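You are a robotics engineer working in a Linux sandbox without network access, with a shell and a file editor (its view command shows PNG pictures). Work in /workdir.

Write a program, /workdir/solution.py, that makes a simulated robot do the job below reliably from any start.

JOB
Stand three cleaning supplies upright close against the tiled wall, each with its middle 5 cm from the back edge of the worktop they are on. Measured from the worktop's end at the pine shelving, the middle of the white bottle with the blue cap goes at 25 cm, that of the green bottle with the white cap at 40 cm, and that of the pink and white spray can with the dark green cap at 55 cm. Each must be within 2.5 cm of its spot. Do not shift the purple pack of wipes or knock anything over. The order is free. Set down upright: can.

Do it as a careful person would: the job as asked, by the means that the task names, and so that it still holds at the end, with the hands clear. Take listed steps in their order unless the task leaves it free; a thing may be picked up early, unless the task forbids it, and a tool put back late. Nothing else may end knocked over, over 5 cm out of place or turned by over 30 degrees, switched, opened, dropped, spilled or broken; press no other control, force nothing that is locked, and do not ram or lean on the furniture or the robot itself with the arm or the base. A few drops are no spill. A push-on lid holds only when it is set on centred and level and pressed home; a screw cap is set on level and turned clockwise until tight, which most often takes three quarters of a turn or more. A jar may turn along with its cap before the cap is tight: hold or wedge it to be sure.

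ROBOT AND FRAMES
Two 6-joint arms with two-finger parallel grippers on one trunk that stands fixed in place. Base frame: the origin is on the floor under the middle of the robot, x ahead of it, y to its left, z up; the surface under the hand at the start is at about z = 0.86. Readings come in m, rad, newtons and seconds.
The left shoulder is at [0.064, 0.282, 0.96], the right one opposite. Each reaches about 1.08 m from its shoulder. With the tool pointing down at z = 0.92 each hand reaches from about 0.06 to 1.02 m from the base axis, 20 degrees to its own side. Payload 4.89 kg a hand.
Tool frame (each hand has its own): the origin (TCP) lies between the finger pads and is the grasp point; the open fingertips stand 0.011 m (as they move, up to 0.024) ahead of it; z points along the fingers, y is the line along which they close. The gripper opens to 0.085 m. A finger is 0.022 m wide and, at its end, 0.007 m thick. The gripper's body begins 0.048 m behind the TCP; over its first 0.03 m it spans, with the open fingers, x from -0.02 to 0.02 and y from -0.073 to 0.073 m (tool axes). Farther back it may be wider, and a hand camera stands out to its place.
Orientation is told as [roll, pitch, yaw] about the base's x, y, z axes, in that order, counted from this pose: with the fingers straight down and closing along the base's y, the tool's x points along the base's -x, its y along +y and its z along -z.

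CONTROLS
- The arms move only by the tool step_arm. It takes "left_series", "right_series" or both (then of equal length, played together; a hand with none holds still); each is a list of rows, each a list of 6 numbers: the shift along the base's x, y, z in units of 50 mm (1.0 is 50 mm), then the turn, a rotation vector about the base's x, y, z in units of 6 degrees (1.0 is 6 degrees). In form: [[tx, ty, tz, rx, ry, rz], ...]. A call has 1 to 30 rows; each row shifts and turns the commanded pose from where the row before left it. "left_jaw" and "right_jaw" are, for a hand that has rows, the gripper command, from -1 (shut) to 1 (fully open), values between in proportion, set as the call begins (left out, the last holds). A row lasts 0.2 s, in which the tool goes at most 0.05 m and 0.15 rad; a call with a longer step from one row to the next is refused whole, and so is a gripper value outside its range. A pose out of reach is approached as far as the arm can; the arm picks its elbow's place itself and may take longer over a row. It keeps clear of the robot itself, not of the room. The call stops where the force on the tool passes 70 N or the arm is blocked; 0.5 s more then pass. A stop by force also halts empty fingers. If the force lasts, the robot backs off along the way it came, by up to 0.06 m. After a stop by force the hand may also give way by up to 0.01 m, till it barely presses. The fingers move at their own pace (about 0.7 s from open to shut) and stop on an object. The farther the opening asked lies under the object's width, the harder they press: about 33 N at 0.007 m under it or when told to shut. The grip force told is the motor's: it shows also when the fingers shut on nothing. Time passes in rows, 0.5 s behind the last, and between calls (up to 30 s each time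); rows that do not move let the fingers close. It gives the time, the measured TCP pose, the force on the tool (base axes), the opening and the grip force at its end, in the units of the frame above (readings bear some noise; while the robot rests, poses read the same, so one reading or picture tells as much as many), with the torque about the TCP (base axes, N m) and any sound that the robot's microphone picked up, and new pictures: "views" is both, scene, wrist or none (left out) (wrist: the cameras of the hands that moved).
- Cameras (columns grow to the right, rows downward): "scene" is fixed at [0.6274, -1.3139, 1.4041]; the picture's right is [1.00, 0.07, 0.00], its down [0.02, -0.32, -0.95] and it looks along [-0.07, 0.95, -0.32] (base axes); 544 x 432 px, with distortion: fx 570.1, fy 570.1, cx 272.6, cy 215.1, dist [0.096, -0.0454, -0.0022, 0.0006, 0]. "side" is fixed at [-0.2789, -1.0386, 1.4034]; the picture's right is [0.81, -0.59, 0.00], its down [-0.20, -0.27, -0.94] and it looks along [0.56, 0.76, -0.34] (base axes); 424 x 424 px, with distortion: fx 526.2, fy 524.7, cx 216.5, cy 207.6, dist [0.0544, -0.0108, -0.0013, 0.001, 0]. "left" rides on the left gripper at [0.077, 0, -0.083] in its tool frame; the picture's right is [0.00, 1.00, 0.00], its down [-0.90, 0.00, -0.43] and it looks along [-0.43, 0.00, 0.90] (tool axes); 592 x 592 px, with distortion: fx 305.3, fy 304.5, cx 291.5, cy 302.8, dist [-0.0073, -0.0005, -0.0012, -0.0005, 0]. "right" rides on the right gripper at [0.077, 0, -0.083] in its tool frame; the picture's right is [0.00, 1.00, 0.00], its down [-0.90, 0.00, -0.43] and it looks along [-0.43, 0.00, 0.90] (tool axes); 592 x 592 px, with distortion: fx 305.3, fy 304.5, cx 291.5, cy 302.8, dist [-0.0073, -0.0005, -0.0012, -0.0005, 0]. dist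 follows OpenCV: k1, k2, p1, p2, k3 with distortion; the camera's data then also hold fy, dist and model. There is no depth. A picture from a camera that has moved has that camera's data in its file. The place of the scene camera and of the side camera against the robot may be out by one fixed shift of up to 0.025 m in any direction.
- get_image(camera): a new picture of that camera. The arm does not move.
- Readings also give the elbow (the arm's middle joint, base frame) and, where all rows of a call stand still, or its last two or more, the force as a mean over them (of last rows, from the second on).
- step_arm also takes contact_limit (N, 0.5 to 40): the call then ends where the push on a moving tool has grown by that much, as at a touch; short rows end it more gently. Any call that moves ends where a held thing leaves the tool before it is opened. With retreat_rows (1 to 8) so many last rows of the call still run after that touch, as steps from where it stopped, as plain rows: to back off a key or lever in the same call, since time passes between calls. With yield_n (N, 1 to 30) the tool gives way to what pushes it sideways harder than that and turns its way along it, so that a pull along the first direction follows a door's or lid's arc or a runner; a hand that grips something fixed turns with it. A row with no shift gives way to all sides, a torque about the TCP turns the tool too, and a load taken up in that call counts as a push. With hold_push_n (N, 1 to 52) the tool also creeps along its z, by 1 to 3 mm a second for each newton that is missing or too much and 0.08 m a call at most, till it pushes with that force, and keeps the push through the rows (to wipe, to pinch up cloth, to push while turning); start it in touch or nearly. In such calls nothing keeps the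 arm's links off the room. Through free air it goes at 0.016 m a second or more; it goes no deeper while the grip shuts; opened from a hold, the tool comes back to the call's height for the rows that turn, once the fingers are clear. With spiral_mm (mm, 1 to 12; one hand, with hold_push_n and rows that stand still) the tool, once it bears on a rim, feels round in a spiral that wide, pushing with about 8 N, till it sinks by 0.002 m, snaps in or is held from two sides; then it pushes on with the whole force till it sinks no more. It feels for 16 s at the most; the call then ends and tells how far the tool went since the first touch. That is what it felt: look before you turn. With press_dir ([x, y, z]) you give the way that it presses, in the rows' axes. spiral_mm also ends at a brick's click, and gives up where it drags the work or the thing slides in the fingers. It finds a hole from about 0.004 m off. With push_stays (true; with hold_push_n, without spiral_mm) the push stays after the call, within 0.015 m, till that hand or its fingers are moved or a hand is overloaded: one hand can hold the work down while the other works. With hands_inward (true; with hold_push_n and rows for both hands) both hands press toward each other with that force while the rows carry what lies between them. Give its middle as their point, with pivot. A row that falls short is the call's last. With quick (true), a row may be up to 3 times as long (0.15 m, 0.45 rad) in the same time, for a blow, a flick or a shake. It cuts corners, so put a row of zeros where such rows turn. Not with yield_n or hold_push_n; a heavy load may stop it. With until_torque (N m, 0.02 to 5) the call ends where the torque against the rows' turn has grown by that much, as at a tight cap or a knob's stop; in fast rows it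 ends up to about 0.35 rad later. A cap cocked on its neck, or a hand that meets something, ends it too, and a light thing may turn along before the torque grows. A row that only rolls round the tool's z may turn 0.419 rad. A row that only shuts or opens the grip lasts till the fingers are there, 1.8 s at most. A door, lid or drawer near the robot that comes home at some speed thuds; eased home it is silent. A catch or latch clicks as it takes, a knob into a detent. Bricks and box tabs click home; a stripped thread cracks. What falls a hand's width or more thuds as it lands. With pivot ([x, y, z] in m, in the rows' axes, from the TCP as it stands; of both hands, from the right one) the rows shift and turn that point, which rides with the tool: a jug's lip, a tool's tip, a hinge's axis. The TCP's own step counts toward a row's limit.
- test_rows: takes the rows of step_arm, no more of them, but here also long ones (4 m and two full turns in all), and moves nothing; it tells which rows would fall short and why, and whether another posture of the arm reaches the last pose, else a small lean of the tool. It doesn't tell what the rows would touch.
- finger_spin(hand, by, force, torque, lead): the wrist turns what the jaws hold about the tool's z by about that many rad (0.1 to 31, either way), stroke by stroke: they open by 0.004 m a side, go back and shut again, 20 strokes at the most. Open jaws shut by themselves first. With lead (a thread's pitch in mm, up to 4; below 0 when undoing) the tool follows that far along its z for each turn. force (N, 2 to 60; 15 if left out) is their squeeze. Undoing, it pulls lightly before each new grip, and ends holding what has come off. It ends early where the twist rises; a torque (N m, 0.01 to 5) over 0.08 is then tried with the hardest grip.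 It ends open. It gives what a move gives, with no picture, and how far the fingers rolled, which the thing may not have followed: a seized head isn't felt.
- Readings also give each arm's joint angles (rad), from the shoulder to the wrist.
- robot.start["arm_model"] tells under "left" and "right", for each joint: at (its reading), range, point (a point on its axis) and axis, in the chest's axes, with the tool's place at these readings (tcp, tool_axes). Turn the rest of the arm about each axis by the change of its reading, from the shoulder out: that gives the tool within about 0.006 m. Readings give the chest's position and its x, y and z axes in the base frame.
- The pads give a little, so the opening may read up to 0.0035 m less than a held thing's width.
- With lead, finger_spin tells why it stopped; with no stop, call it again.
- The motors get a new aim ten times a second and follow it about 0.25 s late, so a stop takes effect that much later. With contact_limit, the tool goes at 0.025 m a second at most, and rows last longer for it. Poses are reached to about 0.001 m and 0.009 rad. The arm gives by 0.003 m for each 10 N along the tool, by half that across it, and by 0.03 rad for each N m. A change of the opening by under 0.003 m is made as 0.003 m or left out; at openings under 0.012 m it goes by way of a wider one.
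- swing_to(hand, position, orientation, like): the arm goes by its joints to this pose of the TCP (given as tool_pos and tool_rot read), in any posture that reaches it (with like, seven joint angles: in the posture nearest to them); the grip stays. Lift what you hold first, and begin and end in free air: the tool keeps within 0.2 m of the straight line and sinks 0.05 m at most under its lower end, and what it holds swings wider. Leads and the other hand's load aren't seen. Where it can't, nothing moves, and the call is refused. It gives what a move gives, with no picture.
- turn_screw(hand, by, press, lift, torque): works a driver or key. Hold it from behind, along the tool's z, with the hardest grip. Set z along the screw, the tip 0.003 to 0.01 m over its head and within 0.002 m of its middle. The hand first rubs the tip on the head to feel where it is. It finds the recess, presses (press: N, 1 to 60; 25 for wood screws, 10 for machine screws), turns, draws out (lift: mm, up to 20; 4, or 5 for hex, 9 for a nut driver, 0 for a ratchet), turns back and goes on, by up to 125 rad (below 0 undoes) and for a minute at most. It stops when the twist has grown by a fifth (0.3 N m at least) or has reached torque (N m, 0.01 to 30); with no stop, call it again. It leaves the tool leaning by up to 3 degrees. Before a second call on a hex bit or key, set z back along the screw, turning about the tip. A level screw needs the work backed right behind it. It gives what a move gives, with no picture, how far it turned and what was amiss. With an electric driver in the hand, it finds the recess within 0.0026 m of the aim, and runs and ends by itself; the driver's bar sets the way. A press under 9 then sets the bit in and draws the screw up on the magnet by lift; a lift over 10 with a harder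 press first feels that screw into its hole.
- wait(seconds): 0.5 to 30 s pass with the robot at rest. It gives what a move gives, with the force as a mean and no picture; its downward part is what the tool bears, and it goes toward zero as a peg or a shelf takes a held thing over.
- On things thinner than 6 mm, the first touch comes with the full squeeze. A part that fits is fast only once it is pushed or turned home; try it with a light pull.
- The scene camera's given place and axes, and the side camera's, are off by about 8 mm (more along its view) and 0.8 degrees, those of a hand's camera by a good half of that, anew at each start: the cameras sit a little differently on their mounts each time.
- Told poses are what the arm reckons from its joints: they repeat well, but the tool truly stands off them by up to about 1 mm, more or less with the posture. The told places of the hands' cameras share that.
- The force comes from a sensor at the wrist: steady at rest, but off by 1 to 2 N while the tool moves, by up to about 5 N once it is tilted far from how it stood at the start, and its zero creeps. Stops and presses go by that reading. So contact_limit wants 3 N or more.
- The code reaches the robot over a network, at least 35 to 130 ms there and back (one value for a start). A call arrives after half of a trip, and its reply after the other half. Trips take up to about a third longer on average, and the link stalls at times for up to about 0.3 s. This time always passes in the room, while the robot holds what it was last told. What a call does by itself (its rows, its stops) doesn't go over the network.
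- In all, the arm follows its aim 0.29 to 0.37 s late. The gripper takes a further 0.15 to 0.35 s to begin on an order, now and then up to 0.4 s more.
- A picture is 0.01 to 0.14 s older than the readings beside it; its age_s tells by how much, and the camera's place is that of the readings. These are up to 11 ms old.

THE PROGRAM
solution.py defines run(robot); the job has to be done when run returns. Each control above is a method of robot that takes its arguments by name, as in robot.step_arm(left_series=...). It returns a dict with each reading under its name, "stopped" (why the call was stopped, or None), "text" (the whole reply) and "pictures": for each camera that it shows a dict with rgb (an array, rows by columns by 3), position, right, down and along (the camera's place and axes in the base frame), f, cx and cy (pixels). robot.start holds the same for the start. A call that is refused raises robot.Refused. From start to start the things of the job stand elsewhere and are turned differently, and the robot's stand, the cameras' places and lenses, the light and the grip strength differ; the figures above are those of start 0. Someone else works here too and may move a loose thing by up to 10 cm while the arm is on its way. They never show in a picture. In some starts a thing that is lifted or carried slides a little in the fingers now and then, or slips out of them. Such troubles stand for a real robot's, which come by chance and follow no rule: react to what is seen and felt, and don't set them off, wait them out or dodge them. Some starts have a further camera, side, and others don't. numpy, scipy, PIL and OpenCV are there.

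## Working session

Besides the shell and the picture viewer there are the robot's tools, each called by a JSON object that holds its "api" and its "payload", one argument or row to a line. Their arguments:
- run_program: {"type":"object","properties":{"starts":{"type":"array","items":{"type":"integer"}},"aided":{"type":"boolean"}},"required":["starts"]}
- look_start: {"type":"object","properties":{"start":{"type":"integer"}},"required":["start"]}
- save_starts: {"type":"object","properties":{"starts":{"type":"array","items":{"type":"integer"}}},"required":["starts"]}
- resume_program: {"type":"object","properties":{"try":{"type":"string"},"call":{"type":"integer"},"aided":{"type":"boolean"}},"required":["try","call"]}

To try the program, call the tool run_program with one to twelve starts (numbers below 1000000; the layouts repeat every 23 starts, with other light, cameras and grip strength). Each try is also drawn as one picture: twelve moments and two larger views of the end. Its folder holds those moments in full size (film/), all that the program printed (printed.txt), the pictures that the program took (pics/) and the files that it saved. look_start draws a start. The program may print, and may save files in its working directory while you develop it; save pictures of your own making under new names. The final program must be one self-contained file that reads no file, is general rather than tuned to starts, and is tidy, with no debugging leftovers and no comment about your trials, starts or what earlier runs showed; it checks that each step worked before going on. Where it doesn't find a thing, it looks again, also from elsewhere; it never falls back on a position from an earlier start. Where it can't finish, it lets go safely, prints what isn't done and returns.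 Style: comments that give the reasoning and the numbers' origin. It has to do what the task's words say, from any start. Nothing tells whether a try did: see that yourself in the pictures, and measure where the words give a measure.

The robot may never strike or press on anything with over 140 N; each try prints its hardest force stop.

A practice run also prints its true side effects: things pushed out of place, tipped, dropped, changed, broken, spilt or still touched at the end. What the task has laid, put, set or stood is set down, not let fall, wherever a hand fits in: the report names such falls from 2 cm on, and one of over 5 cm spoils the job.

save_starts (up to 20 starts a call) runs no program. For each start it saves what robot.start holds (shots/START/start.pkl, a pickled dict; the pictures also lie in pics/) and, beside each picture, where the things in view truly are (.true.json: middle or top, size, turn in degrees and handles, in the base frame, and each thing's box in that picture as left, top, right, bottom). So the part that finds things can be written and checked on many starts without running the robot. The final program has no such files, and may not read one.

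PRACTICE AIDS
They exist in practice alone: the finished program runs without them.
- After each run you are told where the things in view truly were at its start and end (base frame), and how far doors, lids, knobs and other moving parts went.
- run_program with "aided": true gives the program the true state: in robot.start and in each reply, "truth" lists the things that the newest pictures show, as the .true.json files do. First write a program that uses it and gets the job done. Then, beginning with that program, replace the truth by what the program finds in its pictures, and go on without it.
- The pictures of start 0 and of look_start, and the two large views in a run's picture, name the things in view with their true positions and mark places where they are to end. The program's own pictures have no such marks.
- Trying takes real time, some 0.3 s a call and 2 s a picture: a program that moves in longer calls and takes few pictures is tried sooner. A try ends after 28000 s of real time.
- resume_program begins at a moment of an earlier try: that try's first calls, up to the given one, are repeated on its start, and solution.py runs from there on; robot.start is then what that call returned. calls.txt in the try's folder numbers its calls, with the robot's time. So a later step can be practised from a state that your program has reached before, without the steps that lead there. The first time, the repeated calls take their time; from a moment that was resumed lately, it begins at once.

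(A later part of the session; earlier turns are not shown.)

{"api": "run_program", "payload": {
  "starts": [8101,8206,8311,8416,8521,8626,8731,8836,8941,9046,9151,9256]
}}

```text
start 8101: the program ran to its end; ended at 270 s after 123 calls; force stops 0; side effects: none; picture: runs/031_start8101/film.png
truly, at the start (base frame, m): cream cleaner middle [0.463, 0.246, 0.963], turned 0.0 degrees; kitchen unit worktop top [0.591, -0.203, 0.86], turned -90.0 degrees; washing-up liquid middle [0.293, 0.178, 0.972], turned 0.0 degrees; air freshener can middle [0.228, -0.119, 0.957], turned 71.0 degrees; pack of floor wipes middle [0.337, -0.414, 0.886], turned -171.0 degrees; cream cleaner flip lid middle [0.463, 0.246, 1.07], turned to -0.0 degrees (shut 0.0, open 150.0); lid middle [0.228, -0.119, 1.05], turned 71.0 degrees; towel roll middle [0.616, 0.53, 1.051]; sign slider middle [0.592, 0.573, 1.278], slid to 0.0 (shut 0.0, open 0.058); wooden scrubbing brush middle [0.54, 0.28, 0.907], turned 0.0 degrees; sponge middle [0.53, -0.17, 0.876]; dishwasher sign middle [0.621, 0.578, 1.278], turned 0.0 degrees; vinegar mister button middle [0.703, 0.42, 0.981], slid to -0.0 (shut 0.0, open 0.004); vinegar mister cap middle [0.703, 0.42, 0.978], turned -70.0 degrees; water mister button middle [0.734, 0.371, 0.981], slid to -0.0 (shut 0.0, open 0.004); water mister cap middle [0.734, 0.371, 0.978], turned -70.0 degrees
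truly, at the end (base frame, m): cream cleaner middle [0.938, 0.192, 0.963], turned 4.0 degrees; kitchen unit worktop top [0.591, -0.203, 0.86], turned -90.0 degrees; washing-up liquid middle [0.933, 0.043, 0.972], turned -179.0 degrees; air freshener can middle [0.939, -0.107, 0.957], turned 61.0 degrees; pack of floor wipes middle [0.337, -0.414, 0.886], turned -171.0 degrees; sesame jar middle [0.582, 0.568, 1.544], turned -90.0 degrees; sign slider middle [0.592, 0.573, 1.278], slid to 0.0 (shut 0.0, open 0.058)
truly, parts that move: cream cleaner flip lid turns from 0 (shut) to 150 (open) degrees: -0 at the start, -0 to -0 on the way, -0 at the end; sign slider slides from 0 (shut) to 58 (open) mm: 0 at the start, 0 to 0 on the way, 0 at the end; vinegar mister button slides from 0 (shut) to 4 (open) mm: -0 at the start, -0 to -0 on the way, -0 at the end; water mister button slides from 0 (shut) to 4 (open) mm: -0 at the start, -0 to -0 on the way, -0 at the end; soap mister button slides from 0 (shut) to 4 (open) mm: -0 at the start, -0 to -0 on the way, -0 at the end; top kitchen unit drawer slides from 0 (shut) to 655 (open) mm: 0 at the start, 0 to 0 on the way, 0 at the end; second kitchen unit drawer slides from 0 (shut) to 655 (open) mm: 0 at the start, 0 to 0 on the way, 0 at the end
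Done: the white bottle stands 4 mm from its spot.
Done: the green bottle stands 8 mm from its spot.
Done: the spray can stands 1 mm from its spot.

start 8206: the program ran to its end; ended at 382 s after 173 calls; force stops 0; side effects: none; picture: runs/031_start8206/film.png
truly, at the start (base frame, m): cream cleaner middle [0.555, 0.276, 0.963], turned 0.0 degrees; kitchen unit worktop top [0.641, -0.303, 0.86], turned -90.0 degrees; washing-up liquid middle [0.291, 0.008, 0.972], turned 0.0 degrees; air freshener can middle [0.338, 0.087, 0.957], turned -158.0 degrees; pack of floor wipes middle [0.351, -0.359, 0.886], turned 101.0 degrees; cream cleaner flip lid middle [0.555, 0.276, 1.07], turned to -0.0 degrees (shut 0.0, open 150.0); lid middle [0.338, 0.087, 1.05], turned -158.0 degrees; wooden scrubbing brush middle [0.59, 0.18, 0.907], turned 0.0 degrees; towel roll middle [0.666, 0.43, 1.051]; vinegar mister button middle [0.753, 0.32, 0.981], slid to -0.0 (shut 0.0, open 0.004); vinegar mister cap middle [0.753, 0.32, 0.978], turned -70.0 degrees; sign slider middle [0.642, 0.473, 1.278], slid to 0.0 (shut 0.0, open 0.058); water mister button middle [0.784, 0.271, 0.981], slid to -0.0 (shut 0.0, open 0.004); water mister cap middle [0.784, 0.271, 0.978], turned -70.0 degrees; dishwasher sign middle [0.671, 0.478, 1.278], turned 0.0 degrees; spray arm middle [0.595, -0.07, 0.868], turned 84.0 degrees
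truly, at the end (base frame, m): cream cleaner middle [0.989, 0.093, 0.963], turned 37.0 degrees; kitchen unit worktop top [0.641, -0.303, 0.86], turned -90.0 degrees; washing-up liquid middle [0.991, -0.057, 0.972], turned -2.0 degrees; air freshener can middle [0.986, -0.207, 0.957], turned -170.0 degrees; pack of floor wipes middle [0.351, -0.359, 0.886], turned 101.0 degrees; sesame jar middle [0.632, 0.468, 1.544], turned -90.0 degrees; sign slider middle [0.642, 0.473, 1.278], slid to 0.0 (shut 0.0, open 0.058)
truly, parts that move: cream cleaner flip lid turns from 0 (shut) to 150 (open) degrees: -0 at the start, -0 to -0 on the way, -0 at the end; vinegar mister button slides from 0 (shut) to 4 (open) mm: -0 at the start, -0 to -0 on the way, -0 at the end; sign slider slides from 0 (shut) to 58 (open) mm: 0 at the start, 0 to 0 on the way, 0 at the end; water mister button slides from 0 (shut) to 4 (open) mm: -0 at the start, -0 to -0 on the way, -0 at the end; soap mister button slides from 0 (shut) to 4 (open) mm: -0 at the start, -0 to -0 on the way, -0 at the end
The spray can needs another try: it slipped out of the fingers.
The white bottle needs another try: it slipped out of the fingers.
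Done: the white bottle stands 2 mm from its spot.
Done: the green bottle stands 1 mm from its spot.
Done: the spray can stands 3 mm from its spot.

start 8311: the program ran to its end; ended at 674 s after 291 calls; force stops 0; side effects: washing up liquid tipped; cream cleaner tipped; picture: runs/031_start8311/film.png
truly, at the start (base frame, m): cream cleaner middle [0.299, 0.132, 0.963], turned 0.0 degrees; kitchen unit worktop top [0.641, -0.303, 0.86], turned -90.0 degrees; washing-up liquid middle [0.275, -0.101, 0.972], turned 0.0 degrees; air freshener can middle [0.456, -0.501, 0.957], turned -52.0 degrees; pack of floor wipes middle [0.34, -0.675, 0.886], turned -10.0 degrees; lid middle [0.456, -0.501, 1.05], turned -52.0 degrees; wooden scrubbing brush middle [0.59, 0.18, 0.907], turned 0.0 degrees; cream cleaner flip lid middle [0.299, 0.132, 1.07], turned to -0.0 degrees (shut 0.0, open 150.0); vinegar bowl middle [0.6, -0.44, 0.894], turned 0.0 degrees; sponge middle [0.58, -0.27, 0.876]; spray arm middle [0.595, -0.07, 0.868], turned 84.0 degrees; water mister cap middle [0.784, 0.271, 0.978], turned -70.0 degrees; nail brush middle [0.665, -0.08, 0.877], turned 88.0 degrees; steel scourer middle [0.69, -0.33, 0.877]; towel roll middle [0.666, 0.43, 1.051]; water mister middle [0.784, 0.271, 0.915], turned -70.0 degrees
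truly, at the end (base frame, m): cream cleaner middle [0.95, -0.046, 0.883], turned 37.0 degrees; kitchen unit worktop top [0.641, -0.303, 0.86], turned -90.0 degrees; washing-up liquid middle [0.982, 0.2, 0.885], turned -16.0 degrees; air freshener can middle [0.987, -0.206, 0.957], turned -2.0 degrees; pack of floor wipes middle [0.34, -0.675, 0.886], turned -10.0 degrees
truly, parts that move: cream cleaner flip lid turns from 0 (shut) to 150 (open) degrees: -0 at the start, -0 to -0 on the way, 0 at the end; water mister button slides from 0 (shut) to 4 (open) mm: -0 at the start, -0 to -0 on the way, -0 at the end; vinegar mister button slides from 0 (shut) to 4 (open) mm: -0 at the start, -0 to -0 on the way, -0 at the end; soap mister button slides from 0 (shut) to 4 (open) mm: -0 at the start, -0 to -0 on the way, -0 at the end; top kitchen unit drawer slides from 0 (shut) to 655 (open) mm: 0 at the start, 0 to 0 on the way, 0 at the end; sign slider slides from 0 (shut) to 58 (open) mm: 0 at the start, 0 to 0 on the way, 0 at the end; second kitchen unit drawer slides from 0 (shut) to 655 (open) mm: 0 at the start, 0 to 0 on the way, 0 at the end
The green bottle needs another try: it slipped out of the fingers.
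The white bottle needs another try: it slipped out of the fingers.
The white bottle needs another try: it slipped out of the fingers.
Not done: the white bottle lies on its side.
Not done: the green bottle lies on its side.
Done: the spray can stands 2 mm from its spot.

start 8416: the program ran to its end; ended at 382 s after 159 calls; force stops 0; side effects: none; picture: runs/031_start8416/film.png
truly, at the start (base frame, m): cream cleaner middle [0.425, 0.03, 0.963], turned 0.0 degrees; kitchen unit worktop top [0.591, -0.303, 0.86], turned -90.0 degrees; washing-up liquid middle [0.274, -0.331, 0.972], turned 0.0 degrees; air freshener can middle [0.406, -0.175, 0.957], turned -132.0 degrees; pack of floor wipes middle [0.296, -0.562, 0.886], turned 173.0 degrees; cream cleaner flip lid middle [0.425, 0.03, 1.07], turned to -0.0 degrees (shut 0.0, open 150.0); lid middle [0.406, -0.175, 1.05], turned -132.0 degrees; wooden scrubbing brush middle [0.54, 0.18, 0.907], turned 0.0 degrees; water mister cap middle [0.734, 0.271, 0.978], turned -70.0 degrees; vinegar mister button middle [0.703, 0.32, 0.981], slid to -0.0 (shut 0.0, open 0.004); vinegar mister cap middle [0.703, 0.32, 0.978], turned -70.0 degrees; sponge middle [0.53, -0.27, 0.876]; towel roll middle [0.616, 0.43, 1.051]; soap mister cap middle [0.75, 0.328, 0.978], turned -70.0 degrees; water mister middle [0.734, 0.271, 0.915], turned -70.0 degrees; spray arm middle [0.545, -0.07, 0.868], turned 84.0 degrees
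truly, at the end (base frame, m): cream cleaner middle [0.937, 0.095, 0.963], turned 18.0 degrees; kitchen unit worktop top [0.591, -0.303, 0.86], turned -90.0 degrees; washing-up liquid middle [0.938, -0.056, 0.973], turned 0.0 degrees; air freshener can middle [0.935, -0.205, 0.957], turned -122.0 degrees; pack of floor wipes middle [0.296, -0.562, 0.886], turned 173.0 degrees; sesame jar middle [0.582, 0.468, 1.544], turned -90.0 degrees; sign slider middle [0.592, 0.473, 1.278], slid to 0.0 (shut 0.0, open 0.058); dishwasher sign middle [0.621, 0.478, 1.278], turned 0.0 degrees
truly, parts that move: cream cleaner flip lid turns from 0 (shut) to 150 (open) degrees: -0 at the start, -0 to -0 on the way, -0 at the end; vinegar mister button slides from 0 (shut) to 4 (open) mm: -0 at the start, -0 to -0 on the way, -0 at the end; sign slider slides from 0 (shut) to 58 (open) mm: 0 at the start, 0 to 0 on the way, 0 at the end; water mister button slides from 0 (shut) to 4 (open) mm: -0 at the start, -0 to -0 on the way, -0 at the end; soap mister button slides from 0 (shut) to 4 (open) mm: -0 at the start, -0 to -0 on the way, -0 at the end; top kitchen unit drawer slides from 0 (shut) to 655 (open) mm: 0 at the start, 0 to 0 on the way, 0 at the end
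The green bottle needs another try: it is turned otherwise than it seemed.
Done: the white bottle stands 4 mm from its spot.
Done: the green bottle stands 4 mm from its spot.
Done: the spray can stands 5 mm from its spot.

start 8521: the program ran to its end; ended at 653 s after 285 calls; force stops 0; side effects: none; picture: runs/031_start8521/film.png
truly, at the start (base frame, m): cream cleaner middle [0.441, 0.379, 0.963], turned 0.0 degrees; kitchen unit worktop top [0.591, -0.253, 0.86], turned -90.0 degrees; washing-up liquid middle [0.452, 0.19, 0.972], turned 0.0 degrees; air freshener can middle [0.325, -0.037, 0.957], turned 12.0 degrees; pack of floor wipes middle [0.286, -0.304, 0.886], turned 7.0 degrees; cream cleaner flip lid middle [0.441, 0.379, 1.07], turned to -0.0 degrees (shut 0.0, open 150.0); lid middle [0.325, -0.037, 1.05], turned 12.0 degrees; towel roll middle [0.616, 0.48, 1.051]; nail brush middle [0.615, -0.03, 0.877], turned 88.0 degrees; wooden scrubbing brush middle [0.54, 0.23, 0.907], turned 0.0 degrees; spray arm middle [0.545, -0.02, 0.868], turned 84.0 degrees; sponge middle [0.53, -0.22, 0.876]; vinegar mister button middle [0.703, 0.37, 0.981], slid to -0.0 (shut 0.0, open 0.004); vinegar mister cap middle [0.703, 0.37, 0.978], turned -70.0 degrees; sign slider middle [0.592, 0.523, 1.278], slid to 0.0 (shut 0.0, open 0.058); water mister button middle [0.734, 0.321, 0.981], slid to -0.0 (shut 0.0, open 0.004)
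truly, at the end (base frame, m): cream cleaner middle [0.939, 0.145, 0.963], turned -169.0 degrees; kitchen unit worktop top [0.591, -0.253, 0.86], turned -90.0 degrees; washing-up liquid middle [0.937, -0.007, 0.973], turned 10.0 degrees; air freshener can middle [0.938, -0.155, 0.957], turned 89.0 degrees; pack of floor wipes middle [0.286, -0.31, 0.886], turned 7.0 degrees; sesame jar middle [0.582, 0.518, 1.544], turned -90.0 degrees; sign slider middle [0.592, 0.523, 1.278], slid to 0.0 (shut 0.0, open 0.058); dishwasher sign middle [0.621, 0.528, 1.278], turned 0.0 degrees
truly, parts that move: cream cleaner flip lid turns from 0 (shut) to 150 (open) degrees: -0 at the start, -0 to -0 on the way, -0 at the end; vinegar mister button slides from 0 (shut) to 4 (open) mm: -0 at the start, -0 to -0 on the way, -0 at the end; sign slider slides from 0 (shut) to 58 (open) mm: 0 at the start, 0 to 0 on the way, 0 at the end; water mister button slides from 0 (shut) to 4 (open) mm: -0 at the start, -0 to -0 on the way, -0 at the end; soap mister button slides from 0 (shut) to 4 (open) mm: -0 at the start, -0 to -0 on the way, -0 at the end; top kitchen unit drawer slides from 0 (shut) to 655 (open) mm: 0 at the start, 0 to 0 on the way, 0 at the end; second kitchen unit drawer slides from 0 (shut) to 655 (open) mm: 0 at the start, 0 to 0 on the way, 0 at the end
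The spray can needs another try: it slipped out of the fingers.
The white bottle needs another try: it slipped out of the fingers.
The white bottle needs another try: it slipped out of the fingers.
Done: the white bottle stands 2 mm from its spot.
Done: the green bottle stands 4 mm from its spot.
Done: the spray can stands 1 mm from its spot.

start 8626: the program ran to its end; ended at 377 s after 170 calls; force stops 0; side effects: none; picture: runs/031_start8626/film.png
truly, at the start (base frame, m): cream cleaner middle [0.572, 0.302, 0.963], turned 0.0 degrees; kitchen unit worktop top [0.591, -0.253, 0.86], turned -90.0 degrees; washing-up liquid middle [0.391, 0.182, 0.972], turned 0.0 degrees; air freshener can middle [0.42, -0.262, 0.957], turned -47.0 degrees; pack of floor wipes middle [0.246, -0.441, 0.886], turned 92.0 degrees; cream cleaner flip lid middle [0.572, 0.302, 1.07], turned to -0.0 degrees (shut 0.0, open 150.0); lid middle [0.42, -0.262, 1.05], turned -47.0 degrees; towel roll middle [0.616, 0.48, 1.051]; dishwasher sign middle [0.621, 0.528, 1.278], turned 0.0 degrees; steel scourer middle [0.64, -0.28, 0.877]; sponge middle [0.53, -0.22, 0.876]; vinegar bowl middle [0.55, -0.39, 0.894], turned 0.0 degrees; water jug middle [0.78, -0.39, 0.965], turned -160.0 degrees; wooden scrubbing brush middle [0.54, 0.23, 0.907], turned 0.0 degrees; vinegar mister button middle [0.703, 0.37, 0.981], slid to -0.0 (shut 0.0, open 0.004); vinegar mister cap middle [0.703, 0.37, 0.978], turned -70.0 degrees
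truly, at the end (base frame, m): cream cleaner middle [0.938, 0.149, 0.963], turned 25.0 degrees; kitchen unit worktop top [0.591, -0.253, 0.86], turned -90.0 degrees; washing-up liquid middle [0.939, -0.004, 0.972], turned 2.0 degrees; air freshener can middle [0.938, -0.153, 0.957], turned -37.0 degrees; pack of floor wipes middle [0.246, -0.441, 0.886], turned 92.0 degrees; sesame jar middle [0.582, 0.518, 1.544], turned -90.0 degrees; dishwasher sign middle [0.621, 0.528, 1.278], turned 0.0 degrees; sesame jar lid middle [0.582, 0.518, 1.683], turned to -0.0 degrees (shut 0.0, open 150.0)
truly, parts that move: cream cleaner flip lid turns from 0 (shut) to 150 (open) degrees: -0 at the start, -0 to -0 on the way, -0 at the end; vinegar mister button slides from 0 (shut) to 4 (open) mm: -0 at the start, -0 to -0 on the way, -0 at the end; water mister button slides from 0 (shut) to 4 (open) mm: -0 at the start, -0 to -0 on the way, -0 at the end; soap mister button slides from 0 (shut) to 4 (open) mm: -0 at the start, -0 to -0 on the way, -0 at the end; sesame jar lid turns from 0 (shut) to 150 (open) degrees: -0 at the start, -0 to -0 on the way, -0 at the end
Done: the white bottle stands 2 mm from its spot.
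Done: the green bottle stands 4 mm from its spot.
Done: the spray can stands 3 mm from its spot.

start 8731: the program ran to its end; ended at 268 s after 122 calls; force stops 0; side effects: none; picture: runs/031_start8731/film.png
truly, at the start (base frame, m): cream cleaner middle [0.491, 0.11, 0.963], turned 0.0 degrees; kitchen unit worktop top [0.591, -0.303, 0.86], turned -90.0 degrees; washing-up liquid middle [0.257, 0.195, 0.972], turned 0.0 degrees; air freshener can middle [0.46, 0.194, 0.957], turned 126.0 degrees; pack of floor wipes middle [0.273, -0.44, 0.886], turned 78.0 degrees; lid middle [0.46, 0.194, 1.05], turned 126.0 degrees; cream cleaner flip lid middle [0.491, 0.11, 1.07], turned to -0.0 degrees (shut 0.0, open 150.0); towel roll middle [0.616, 0.43, 1.051]; dishwasher sign middle [0.621, 0.478, 1.278], turned 0.0 degrees; sponge middle [0.53, -0.27, 0.876]; vinegar mister button middle [0.703, 0.32, 0.981], slid to -0.0 (shut 0.0, open 0.004); vinegar mister cap middle [0.703, 0.32, 0.978], turned -70.0 degrees; wooden scrubbing brush middle [0.54, 0.18, 0.907], turned 0.0 degrees; water mister button middle [0.734, 0.271, 0.981], slid to -0.0 (shut 0.0, open 0.004); water mister cap middle [0.734, 0.271, 0.978], turned -70.0 degrees; nail brush middle [0.615, -0.08, 0.877], turned 88.0 degrees
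truly, at the end (base frame, m): cream cleaner middle [0.939, 0.094, 0.963], turned 9.0 degrees; kitchen unit worktop top [0.591, -0.303, 0.86], turned -90.0 degrees; washing-up liquid middle [0.94, -0.057, 0.973], turned 180.0 degrees; air freshener can middle [0.938, -0.205, 0.957], turned 76.0 degrees; pack of floor wipes middle [0.273, -0.44, 0.886], turned 78.0 degrees; sesame jar middle [0.582, 0.468, 1.544], turned -90.0 degrees; sign slider middle [0.592, 0.473, 1.278], slid to 0.0 (shut 0.0, open 0.058); semolina jar middle [0.562, 0.598, 1.539], turned -92.0 degrees; dishwasher sign middle [0.621, 0.478, 1.278], turned 0.0 degrees
truly, parts that move: cream cleaner flip lid turns from 0 (shut) to 150 (open) degrees: -0 at the start, -0 to -0 on the way, -0 at the end; vinegar mister button slides from 0 (shut) to 4 (open) mm: -0 at the start, -0 to -0 on the way, -0 at the end; water mister button slides from 0 (shut) to 4 (open) mm: -0 at the start, -0 to -0 on the way, -0 at the end; sign slider slides from 0 (shut) to 58 (open) mm: 0 at the start, 0 to 0 on the way, 0 at the end; soap mister button slides from 0 (shut) to 4 (open) mm: -0 at the start, -0 to -0 on the way, -0 at the end; top kitchen unit drawer slides from 0 (shut) to 655 (open) mm: 0 at the start, 0 to 0 on the way, 0 at the end
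Done: the white bottle stands 3 mm from its spot.
Done: the green bottle stands 3 mm from its spot.
Done: the spray can stands 2 mm from its spot.

start 8836: the program ran to its end; ended at 261 s after 118 calls; force stops 0; side effects: none; picture: runs/031_start8836/film.png
truly, at the start (base frame, m): cream cleaner middle [0.475, -0.131, 0.963], turned 0.0 degrees; kitchen unit worktop top [0.641, -0.303, 0.86], turned -90.0 degrees; washing-up liquid middle [0.366, -0.042, 0.972], turned 0.0 degrees; air freshener can middle [0.373, -0.497, 0.957], turned 117.0 degrees; pack of floor wipes middle [0.326, -0.735, 0.886], turned 163.0 degrees; cream cleaner flip lid middle [0.475, -0.131, 1.07], turned to -0.0 degrees (shut 0.0, open 150.0); lid middle [0.373, -0.497, 1.05], turned 117.0 degrees; sponge middle [0.58, -0.27, 0.876]; vinegar bowl middle [0.6, -0.44, 0.894], turned 0.0 degrees; wooden scrubbing brush middle [0.59, 0.18, 0.907], turned 0.0 degrees; steel scourer middle [0.69, -0.33, 0.877]; water mister button middle [0.784, 0.271, 0.981], slid to -0.0 (shut 0.0, open 0.004); water mister cap middle [0.784, 0.271, 0.978], turned -70.0 degrees; vinegar mister cap middle [0.753, 0.32, 0.978], turned -70.0 degrees; towel roll middle [0.666, 0.43, 1.051]; spray arm middle [0.595, -0.07, 0.868], turned 84.0 degrees
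truly, at the end (base frame, m): cream cleaner middle [0.985, 0.094, 0.963], turned 30.0 degrees; kitchen unit worktop top [0.641, -0.303, 0.86], turned -90.0 degrees; washing-up liquid middle [0.986, -0.057, 0.973], turned -3.0 degrees; air freshener can middle [0.983, -0.207, 0.957], turned -172.0 degrees; pack of floor wipes middle [0.326, -0.735, 0.886], turned 163.0 degrees
truly, parts that move: cream cleaner flip lid turns from 0 (shut) to 150 (open) degrees: -0 at the start, -0 to -0 on the way, -0 at the end; water mister button slides from 0 (shut) to 4 (open) mm: -0 at the start, -0 to -0 on the way, -0 at the end; vinegar mister button slides from 0 (shut) to 4 (open) mm: -0 at the start, -0 to -0 on the way, -0 at the end; soap mister button slides from 0 (shut) to 4 (open) mm: -0 at the start, -0 to -0 on the way, -0 at the end; top kitchen unit drawer slides from 0 (shut) to 655 (open) mm: 0 at the start, 0 to 0 on the way, 0 at the end; second kitchen unit drawer slides from 0 (shut) to 655 (open) mm: 0 at the start, 0 to 0 on the way, 0 at the end
Done: the white bottle stands 5 mm from its spot.
Done: the green bottle stands 3 mm from its spot.
Done: the spray can stands 4 mm from its spot.

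start 8941: the program ran to its end; ended at 275 s after 122 calls; force stops 0; side effects: none; picture: runs/031_start8941/film.png
truly, at the start (base frame, m): cream cleaner middle [0.232, 0.177, 0.963], turned 0.0 degrees; kitchen unit worktop top [0.591, -0.303, 0.86], turned -90.0 degrees; washing-up liquid middle [0.41, 0.193, 0.972], turned 0.0 degrees; air freshener can middle [0.391, -0.158, 0.957], turned 24.0 degrees; pack of floor wipes middle [0.355, -0.418, 0.886], turned -104.0 degrees; lid middle [0.391, -0.158, 1.05], turned 24.0 degrees; cream cleaner flip lid middle [0.232, 0.177, 1.07], turned to -0.0 degrees (shut 0.0, open 150.0); wooden scrubbing brush middle [0.54, 0.18, 0.907], turned 0.0 degrees; sponge middle [0.53, -0.27, 0.876]; steel scourer middle [0.64, -0.33, 0.877]; towel roll middle [0.616, 0.43, 1.051]; nail brush middle [0.615, -0.08, 0.877], turned 88.0 degrees; spray arm middle [0.545, -0.07, 0.868], turned 84.0 degrees; vinegar bowl middle [0.55, -0.44, 0.894], turned 0.0 degrees; vinegar mister button middle [0.703, 0.32, 0.981], slid to -0.0 (shut 0.0, open 0.004); vinegar mister cap middle [0.703, 0.32, 0.978], turned -70.0 degrees
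truly, at the end (base frame, m): cream cleaner middle [0.94, 0.091, 0.963], turned -162.0 degrees; kitchen unit worktop top [0.591, -0.303, 0.86], turned -90.0 degrees; washing-up liquid middle [0.948, -0.06, 0.973], turned -178.0 degrees; air freshener can middle [0.936, -0.208, 0.957], turned 14.0 degrees; pack of floor wipes middle [0.355, -0.418, 0.886], turned -104.0 degrees; sesame jar middle [0.582, 0.468, 1.544], turned -90.0 degrees; sign slider middle [0.592, 0.473, 1.278], slid to 0.0 (shut 0.0, open 0.058); dishwasher sign middle [0.621, 0.478, 1.278], turned 0.0 degrees; sesame jar lid middle [0.582, 0.468, 1.683], turned to -0.0 degrees (shut 0.0, open 150.0)
truly, parts that move: cream cleaner flip lid turns from 0 (shut) to 150 (open) degrees: -0 at the start, -0 to -0 on the way, -0 at the end; vinegar mister button slides from 0 (shut) to 4 (open) mm: -0 at the start, -0 to -0 on the way, -0 at the end; sign slider slides from 0 (shut) to 58 (open) mm: 0 at the start, 0 to 0 on the way, 0 at the end; water mister button slides from 0 (shut) to 4 (open) mm: -0 at the start, -0 to -0 on the way, -0 at the end; soap mister button slides from 0 (shut) to 4 (open) mm: -0 at the start, -0 to -0 on the way, -0 at the end; sesame jar lid turns from 0 (shut) to 150 (open) degrees: -0 at the start, -0 to -0 on the way, -0 at the end
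Done: the white bottle stands 1 mm from its spot.
Done: the green bottle stands 8 mm from its spot.
Done: the spray can stands 2 mm from its spot.

start 9046: the program ran to its end; ended at 258 s after 116 calls; force stops 0; side effects: none; picture: runs/031_start9046/film.png
truly, at the start (base frame, m): cream cleaner middle [0.38, 0.051, 0.963], turned 0.0 degrees; kitchen unit worktop top [0.591, -0.253, 0.86], turned -90.0 degrees; washing-up liquid middle [0.281, -0.1, 0.972], turned 0.0 degrees; air freshener can middle [0.418, -0.12, 0.957], turned 79.0 degrees; pack of floor wipes middle [0.299, -0.434, 0.886], turned 20.0 degrees; lid middle [0.418, -0.12, 1.05], turned 79.0 degrees; cream cleaner flip lid middle [0.38, 0.051, 1.07], turned to -0.0 degrees (shut 0.0, open 150.0); sponge middle [0.53, -0.22, 0.876]; wooden scrubbing brush middle [0.54, 0.23, 0.907], turned 0.0 degrees; steel scourer middle [0.64, -0.28, 0.877]; towel roll middle [0.616, 0.48, 1.051]; vinegar mister cap middle [0.703, 0.37, 0.978], turned -70.0 degrees; water mister button middle [0.734, 0.321, 0.981], slid to -0.0 (shut 0.0, open 0.004); water mister cap middle [0.734, 0.321, 0.978], turned -70.0 degrees; vinegar bowl middle [0.55, -0.39, 0.894], turned 0.0 degrees; sign slider middle [0.592, 0.523, 1.278], slid to 0.0 (shut 0.0, open 0.058)
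truly, at the end (base frame, m): cream cleaner middle [0.938, 0.143, 0.963], turned 26.0 degrees; kitchen unit worktop top [0.591, -0.253, 0.86], turned -90.0 degrees; washing-up liquid middle [0.938, -0.005, 0.973], turned 20.0 degrees; air freshener can middle [0.936, -0.155, 0.957], turned 48.0 degrees; pack of floor wipes middle [0.299, -0.434, 0.886], turned 20.0 degrees; sesame jar middle [0.582, 0.518, 1.544], turned -90.0 degrees; sign slider middle [0.592, 0.523, 1.278], slid to 0.0 (shut 0.0, open 0.058); dishwasher sign middle [0.621, 0.528, 1.278], turned 0.0 degrees
truly, parts that move: cream cleaner flip lid turns from 0 (shut) to 150 (open) degrees: -0 at the start, -0 to -0 on the way, -0 at the end; water mister button slides from 0 (shut) to 4 (open) mm: -0 at the start, -0 to -0 on the way, -0 at the end; sign slider slides from 0 (shut) to 58 (open) mm: 0 at the start, 0 to 0 on the way, 0 at the end; vinegar mister button slides from 0 (shut) to 4 (open) mm: -0 at the start, -0 to -0 on the way, -0 at the end; soap mister button slides from 0 (shut) to 4 (open) mm: -0 at the start, -0 to -0 on the way, -0 at the end; top kitchen unit drawer slides from 0 (shut) to 655 (open) mm: 0 at the start, 0 to 0 on the way, 0 at the end; second kitchen unit drawer slides from 0 (shut) to 655 (open) mm: 0 at the start, 0 to 0 on the way, 0 at the end
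Done: the white bottle stands 1 mm from its spot.
Done: the green bottle stands 0 mm from its spot.
Done: the spray can stands 2 mm from its spot.

start 9151: the program ran to its end; ended at 260 s after 118 calls; force stops 0; side effects: none; picture: runs/031_start9151/film.png
truly, at the start (base frame, m): cream cleaner middle [0.442, 0.168, 0.963], turned 0.0 degrees; kitchen unit worktop top [0.591, -0.203, 0.86], turned -90.0 degrees; washing-up liquid middle [0.275, 0.011, 0.972], turned 0.0 degrees; air freshener can middle [0.233, -0.198, 0.957], turned -160.0 degrees; pack of floor wipes middle [0.308, -0.429, 0.886], turned 176.0 degrees; cream cleaner flip lid middle [0.442, 0.168, 1.07], turned to -0.0 degrees (shut 0.0, open 150.0); wooden scrubbing brush middle [0.54, 0.28, 0.907], turned 0.0 degrees; vinegar mister button middle [0.703, 0.42, 0.981], slid to -0.0 (shut 0.0, open 0.004); vinegar mister cap middle [0.703, 0.42, 0.978], turned -70.0 degrees; vinegar bowl middle [0.55, -0.34, 0.894], turned 0.0 degrees; steel scourer middle [0.64, -0.23, 0.877]; soap mister button middle [0.75, 0.428, 0.981], slid to -0.0 (shut 0.0, open 0.004); sponge middle [0.53, -0.17, 0.876]; soap mister cap middle [0.75, 0.428, 0.978], turned -70.0 degrees; water jug middle [0.78, -0.34, 0.965], turned -160.0 degrees; water mister middle [0.734, 0.371, 0.915], turned -70.0 degrees
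truly, at the end (base frame, m): cream cleaner middle [0.939, 0.198, 0.963], turned 29.0 degrees; kitchen unit worktop top [0.591, -0.203, 0.86], turned -90.0 degrees; washing-up liquid middle [0.94, 0.049, 0.972], turned 4.0 degrees; air freshener can middle [0.938, -0.101, 0.957], turned -149.0 degrees; pack of floor wipes middle [0.308, -0.429, 0.886], turned 176.0 degrees; sesame jar middle [0.582, 0.568, 1.544], turned -90.0 degrees
truly, parts that move: cream cleaner flip lid turns from 0 (shut) to 150 (open) degrees: -0 at the start, -0 to -0 on the way, -0 at the end; vinegar mister button slides from 0 (shut) to 4 (open) mm: -0 at the start, -0 to -0 on the way, -0 at the end; soap mister button slides from 0 (shut) to 4 (open) mm: -0 at the start, -0 to -0 on the way, -0 at the end; water mister button slides from 0 (shut) to 4 (open) mm: -0 at the start, -0 to -0 on the way, -0 at the end
Done: the white bottle stands 1 mm from its spot.
Done: the green bottle stands 2 mm from its spot.
Done: the spray can stands 3 mm from its spot.

start 9256: the program ran to its end; ended at 565 s after 230 calls; force stops 0; side effects: washing up liquid tipped; picture: runs/031_start9256/film.png
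truly, at the start (base frame, m): cream cleaner middle [0.24, 0.183, 0.963], turned 0.0 degrees; kitchen unit worktop top [0.591, -0.253, 0.86], turned -90.0 degrees; washing-up liquid middle [0.246, -0.12, 0.972], turned 0.0 degrees; air freshener can middle [0.334, -0.086, 0.957], turned -105.0 degrees; pack of floor wipes middle [0.335, -0.535, 0.886], turned -151.0 degrees; lid middle [0.334, -0.086, 1.05], turned -105.0 degrees; wooden scrubbing brush middle [0.54, 0.23, 0.907], turned 0.0 degrees; sponge middle [0.53, -0.22, 0.876]; cream cleaner flip lid middle [0.24, 0.183, 1.07], turned to -0.0 degrees (shut 0.0, open 150.0); towel roll middle [0.616, 0.48, 1.051]; vinegar mister cap middle [0.703, 0.37, 0.978], turned -70.0 degrees; water mister button middle [0.734, 0.321, 0.981], slid to -0.0 (shut 0.0, open 0.004); water mister cap middle [0.734, 0.321, 0.978], turned -70.0 degrees; steel scourer middle [0.64, -0.28, 0.877]; sign slider middle [0.592, 0.523, 1.278], slid to 0.0 (shut 0.0, open 0.058); soap mister cap middle [0.75, 0.378, 0.978], turned -70.0 degrees
truly, at the end (base frame, m): cream cleaner middle [0.938, 0.144, 0.963], turned -162.0 degrees; kitchen unit worktop top [0.591, -0.253, 0.86], turned -90.0 degrees; washing-up liquid middle [0.945, -0.141, 0.885], turned 10.0 degrees; air freshener can middle [0.878, -0.265, 0.956], turned 173.0 degrees; pack of floor wipes middle [0.335, -0.535, 0.886], turned -151.0 degrees; sesame jar middle [0.582, 0.518, 1.544], turned -90.0 degrees; sign slider middle [0.592, 0.523, 1.278], slid to 0.0 (shut 0.0, open 0.058); dishwasher sign middle [0.621, 0.528, 1.278], turned 0.0 degrees; sesame jar lid middle [0.582, 0.518, 1.683], turned to -0.0 degrees (shut 0.0, open 150.0)
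truly, parts that move: cream cleaner flip lid turns from 0 (shut) to 150 (open) degrees: -0 at the start, -0 to -0 on the way, -0 at the end; water mister button slides from 0 (shut) to 4 (open) mm: -0 at the start, -0 to -0 on the way, -0 at the end; sign slider slides from 0 (shut) to 58 (open) mm: 0 at the start, 0 to 0 on the way, 0 at the end; vinegar mister button slides from 0 (shut) to 4 (open) mm: -0 at the start, -0 to -0 on the way, -0 at the end; soap mister button slides from 0 (shut) to 4 (open) mm: -0 at the start, -0 to -0 on the way, -0 at the end; sesame jar lid turns from 0 (shut) to 150 (open) degrees: -0 at the start, -0 to -0 on the way, -0 at the end
The spray can needs another try: it slipped out of the fingers.
The white bottle needs another try: it slipped out of the fingers.
The white bottle needs another try: it slipped out of the fingers.
Done: the white bottle stands 2 mm from its spot.
Not done: the green bottle lies on its side.
Not done: the spray can lies on its side.
```

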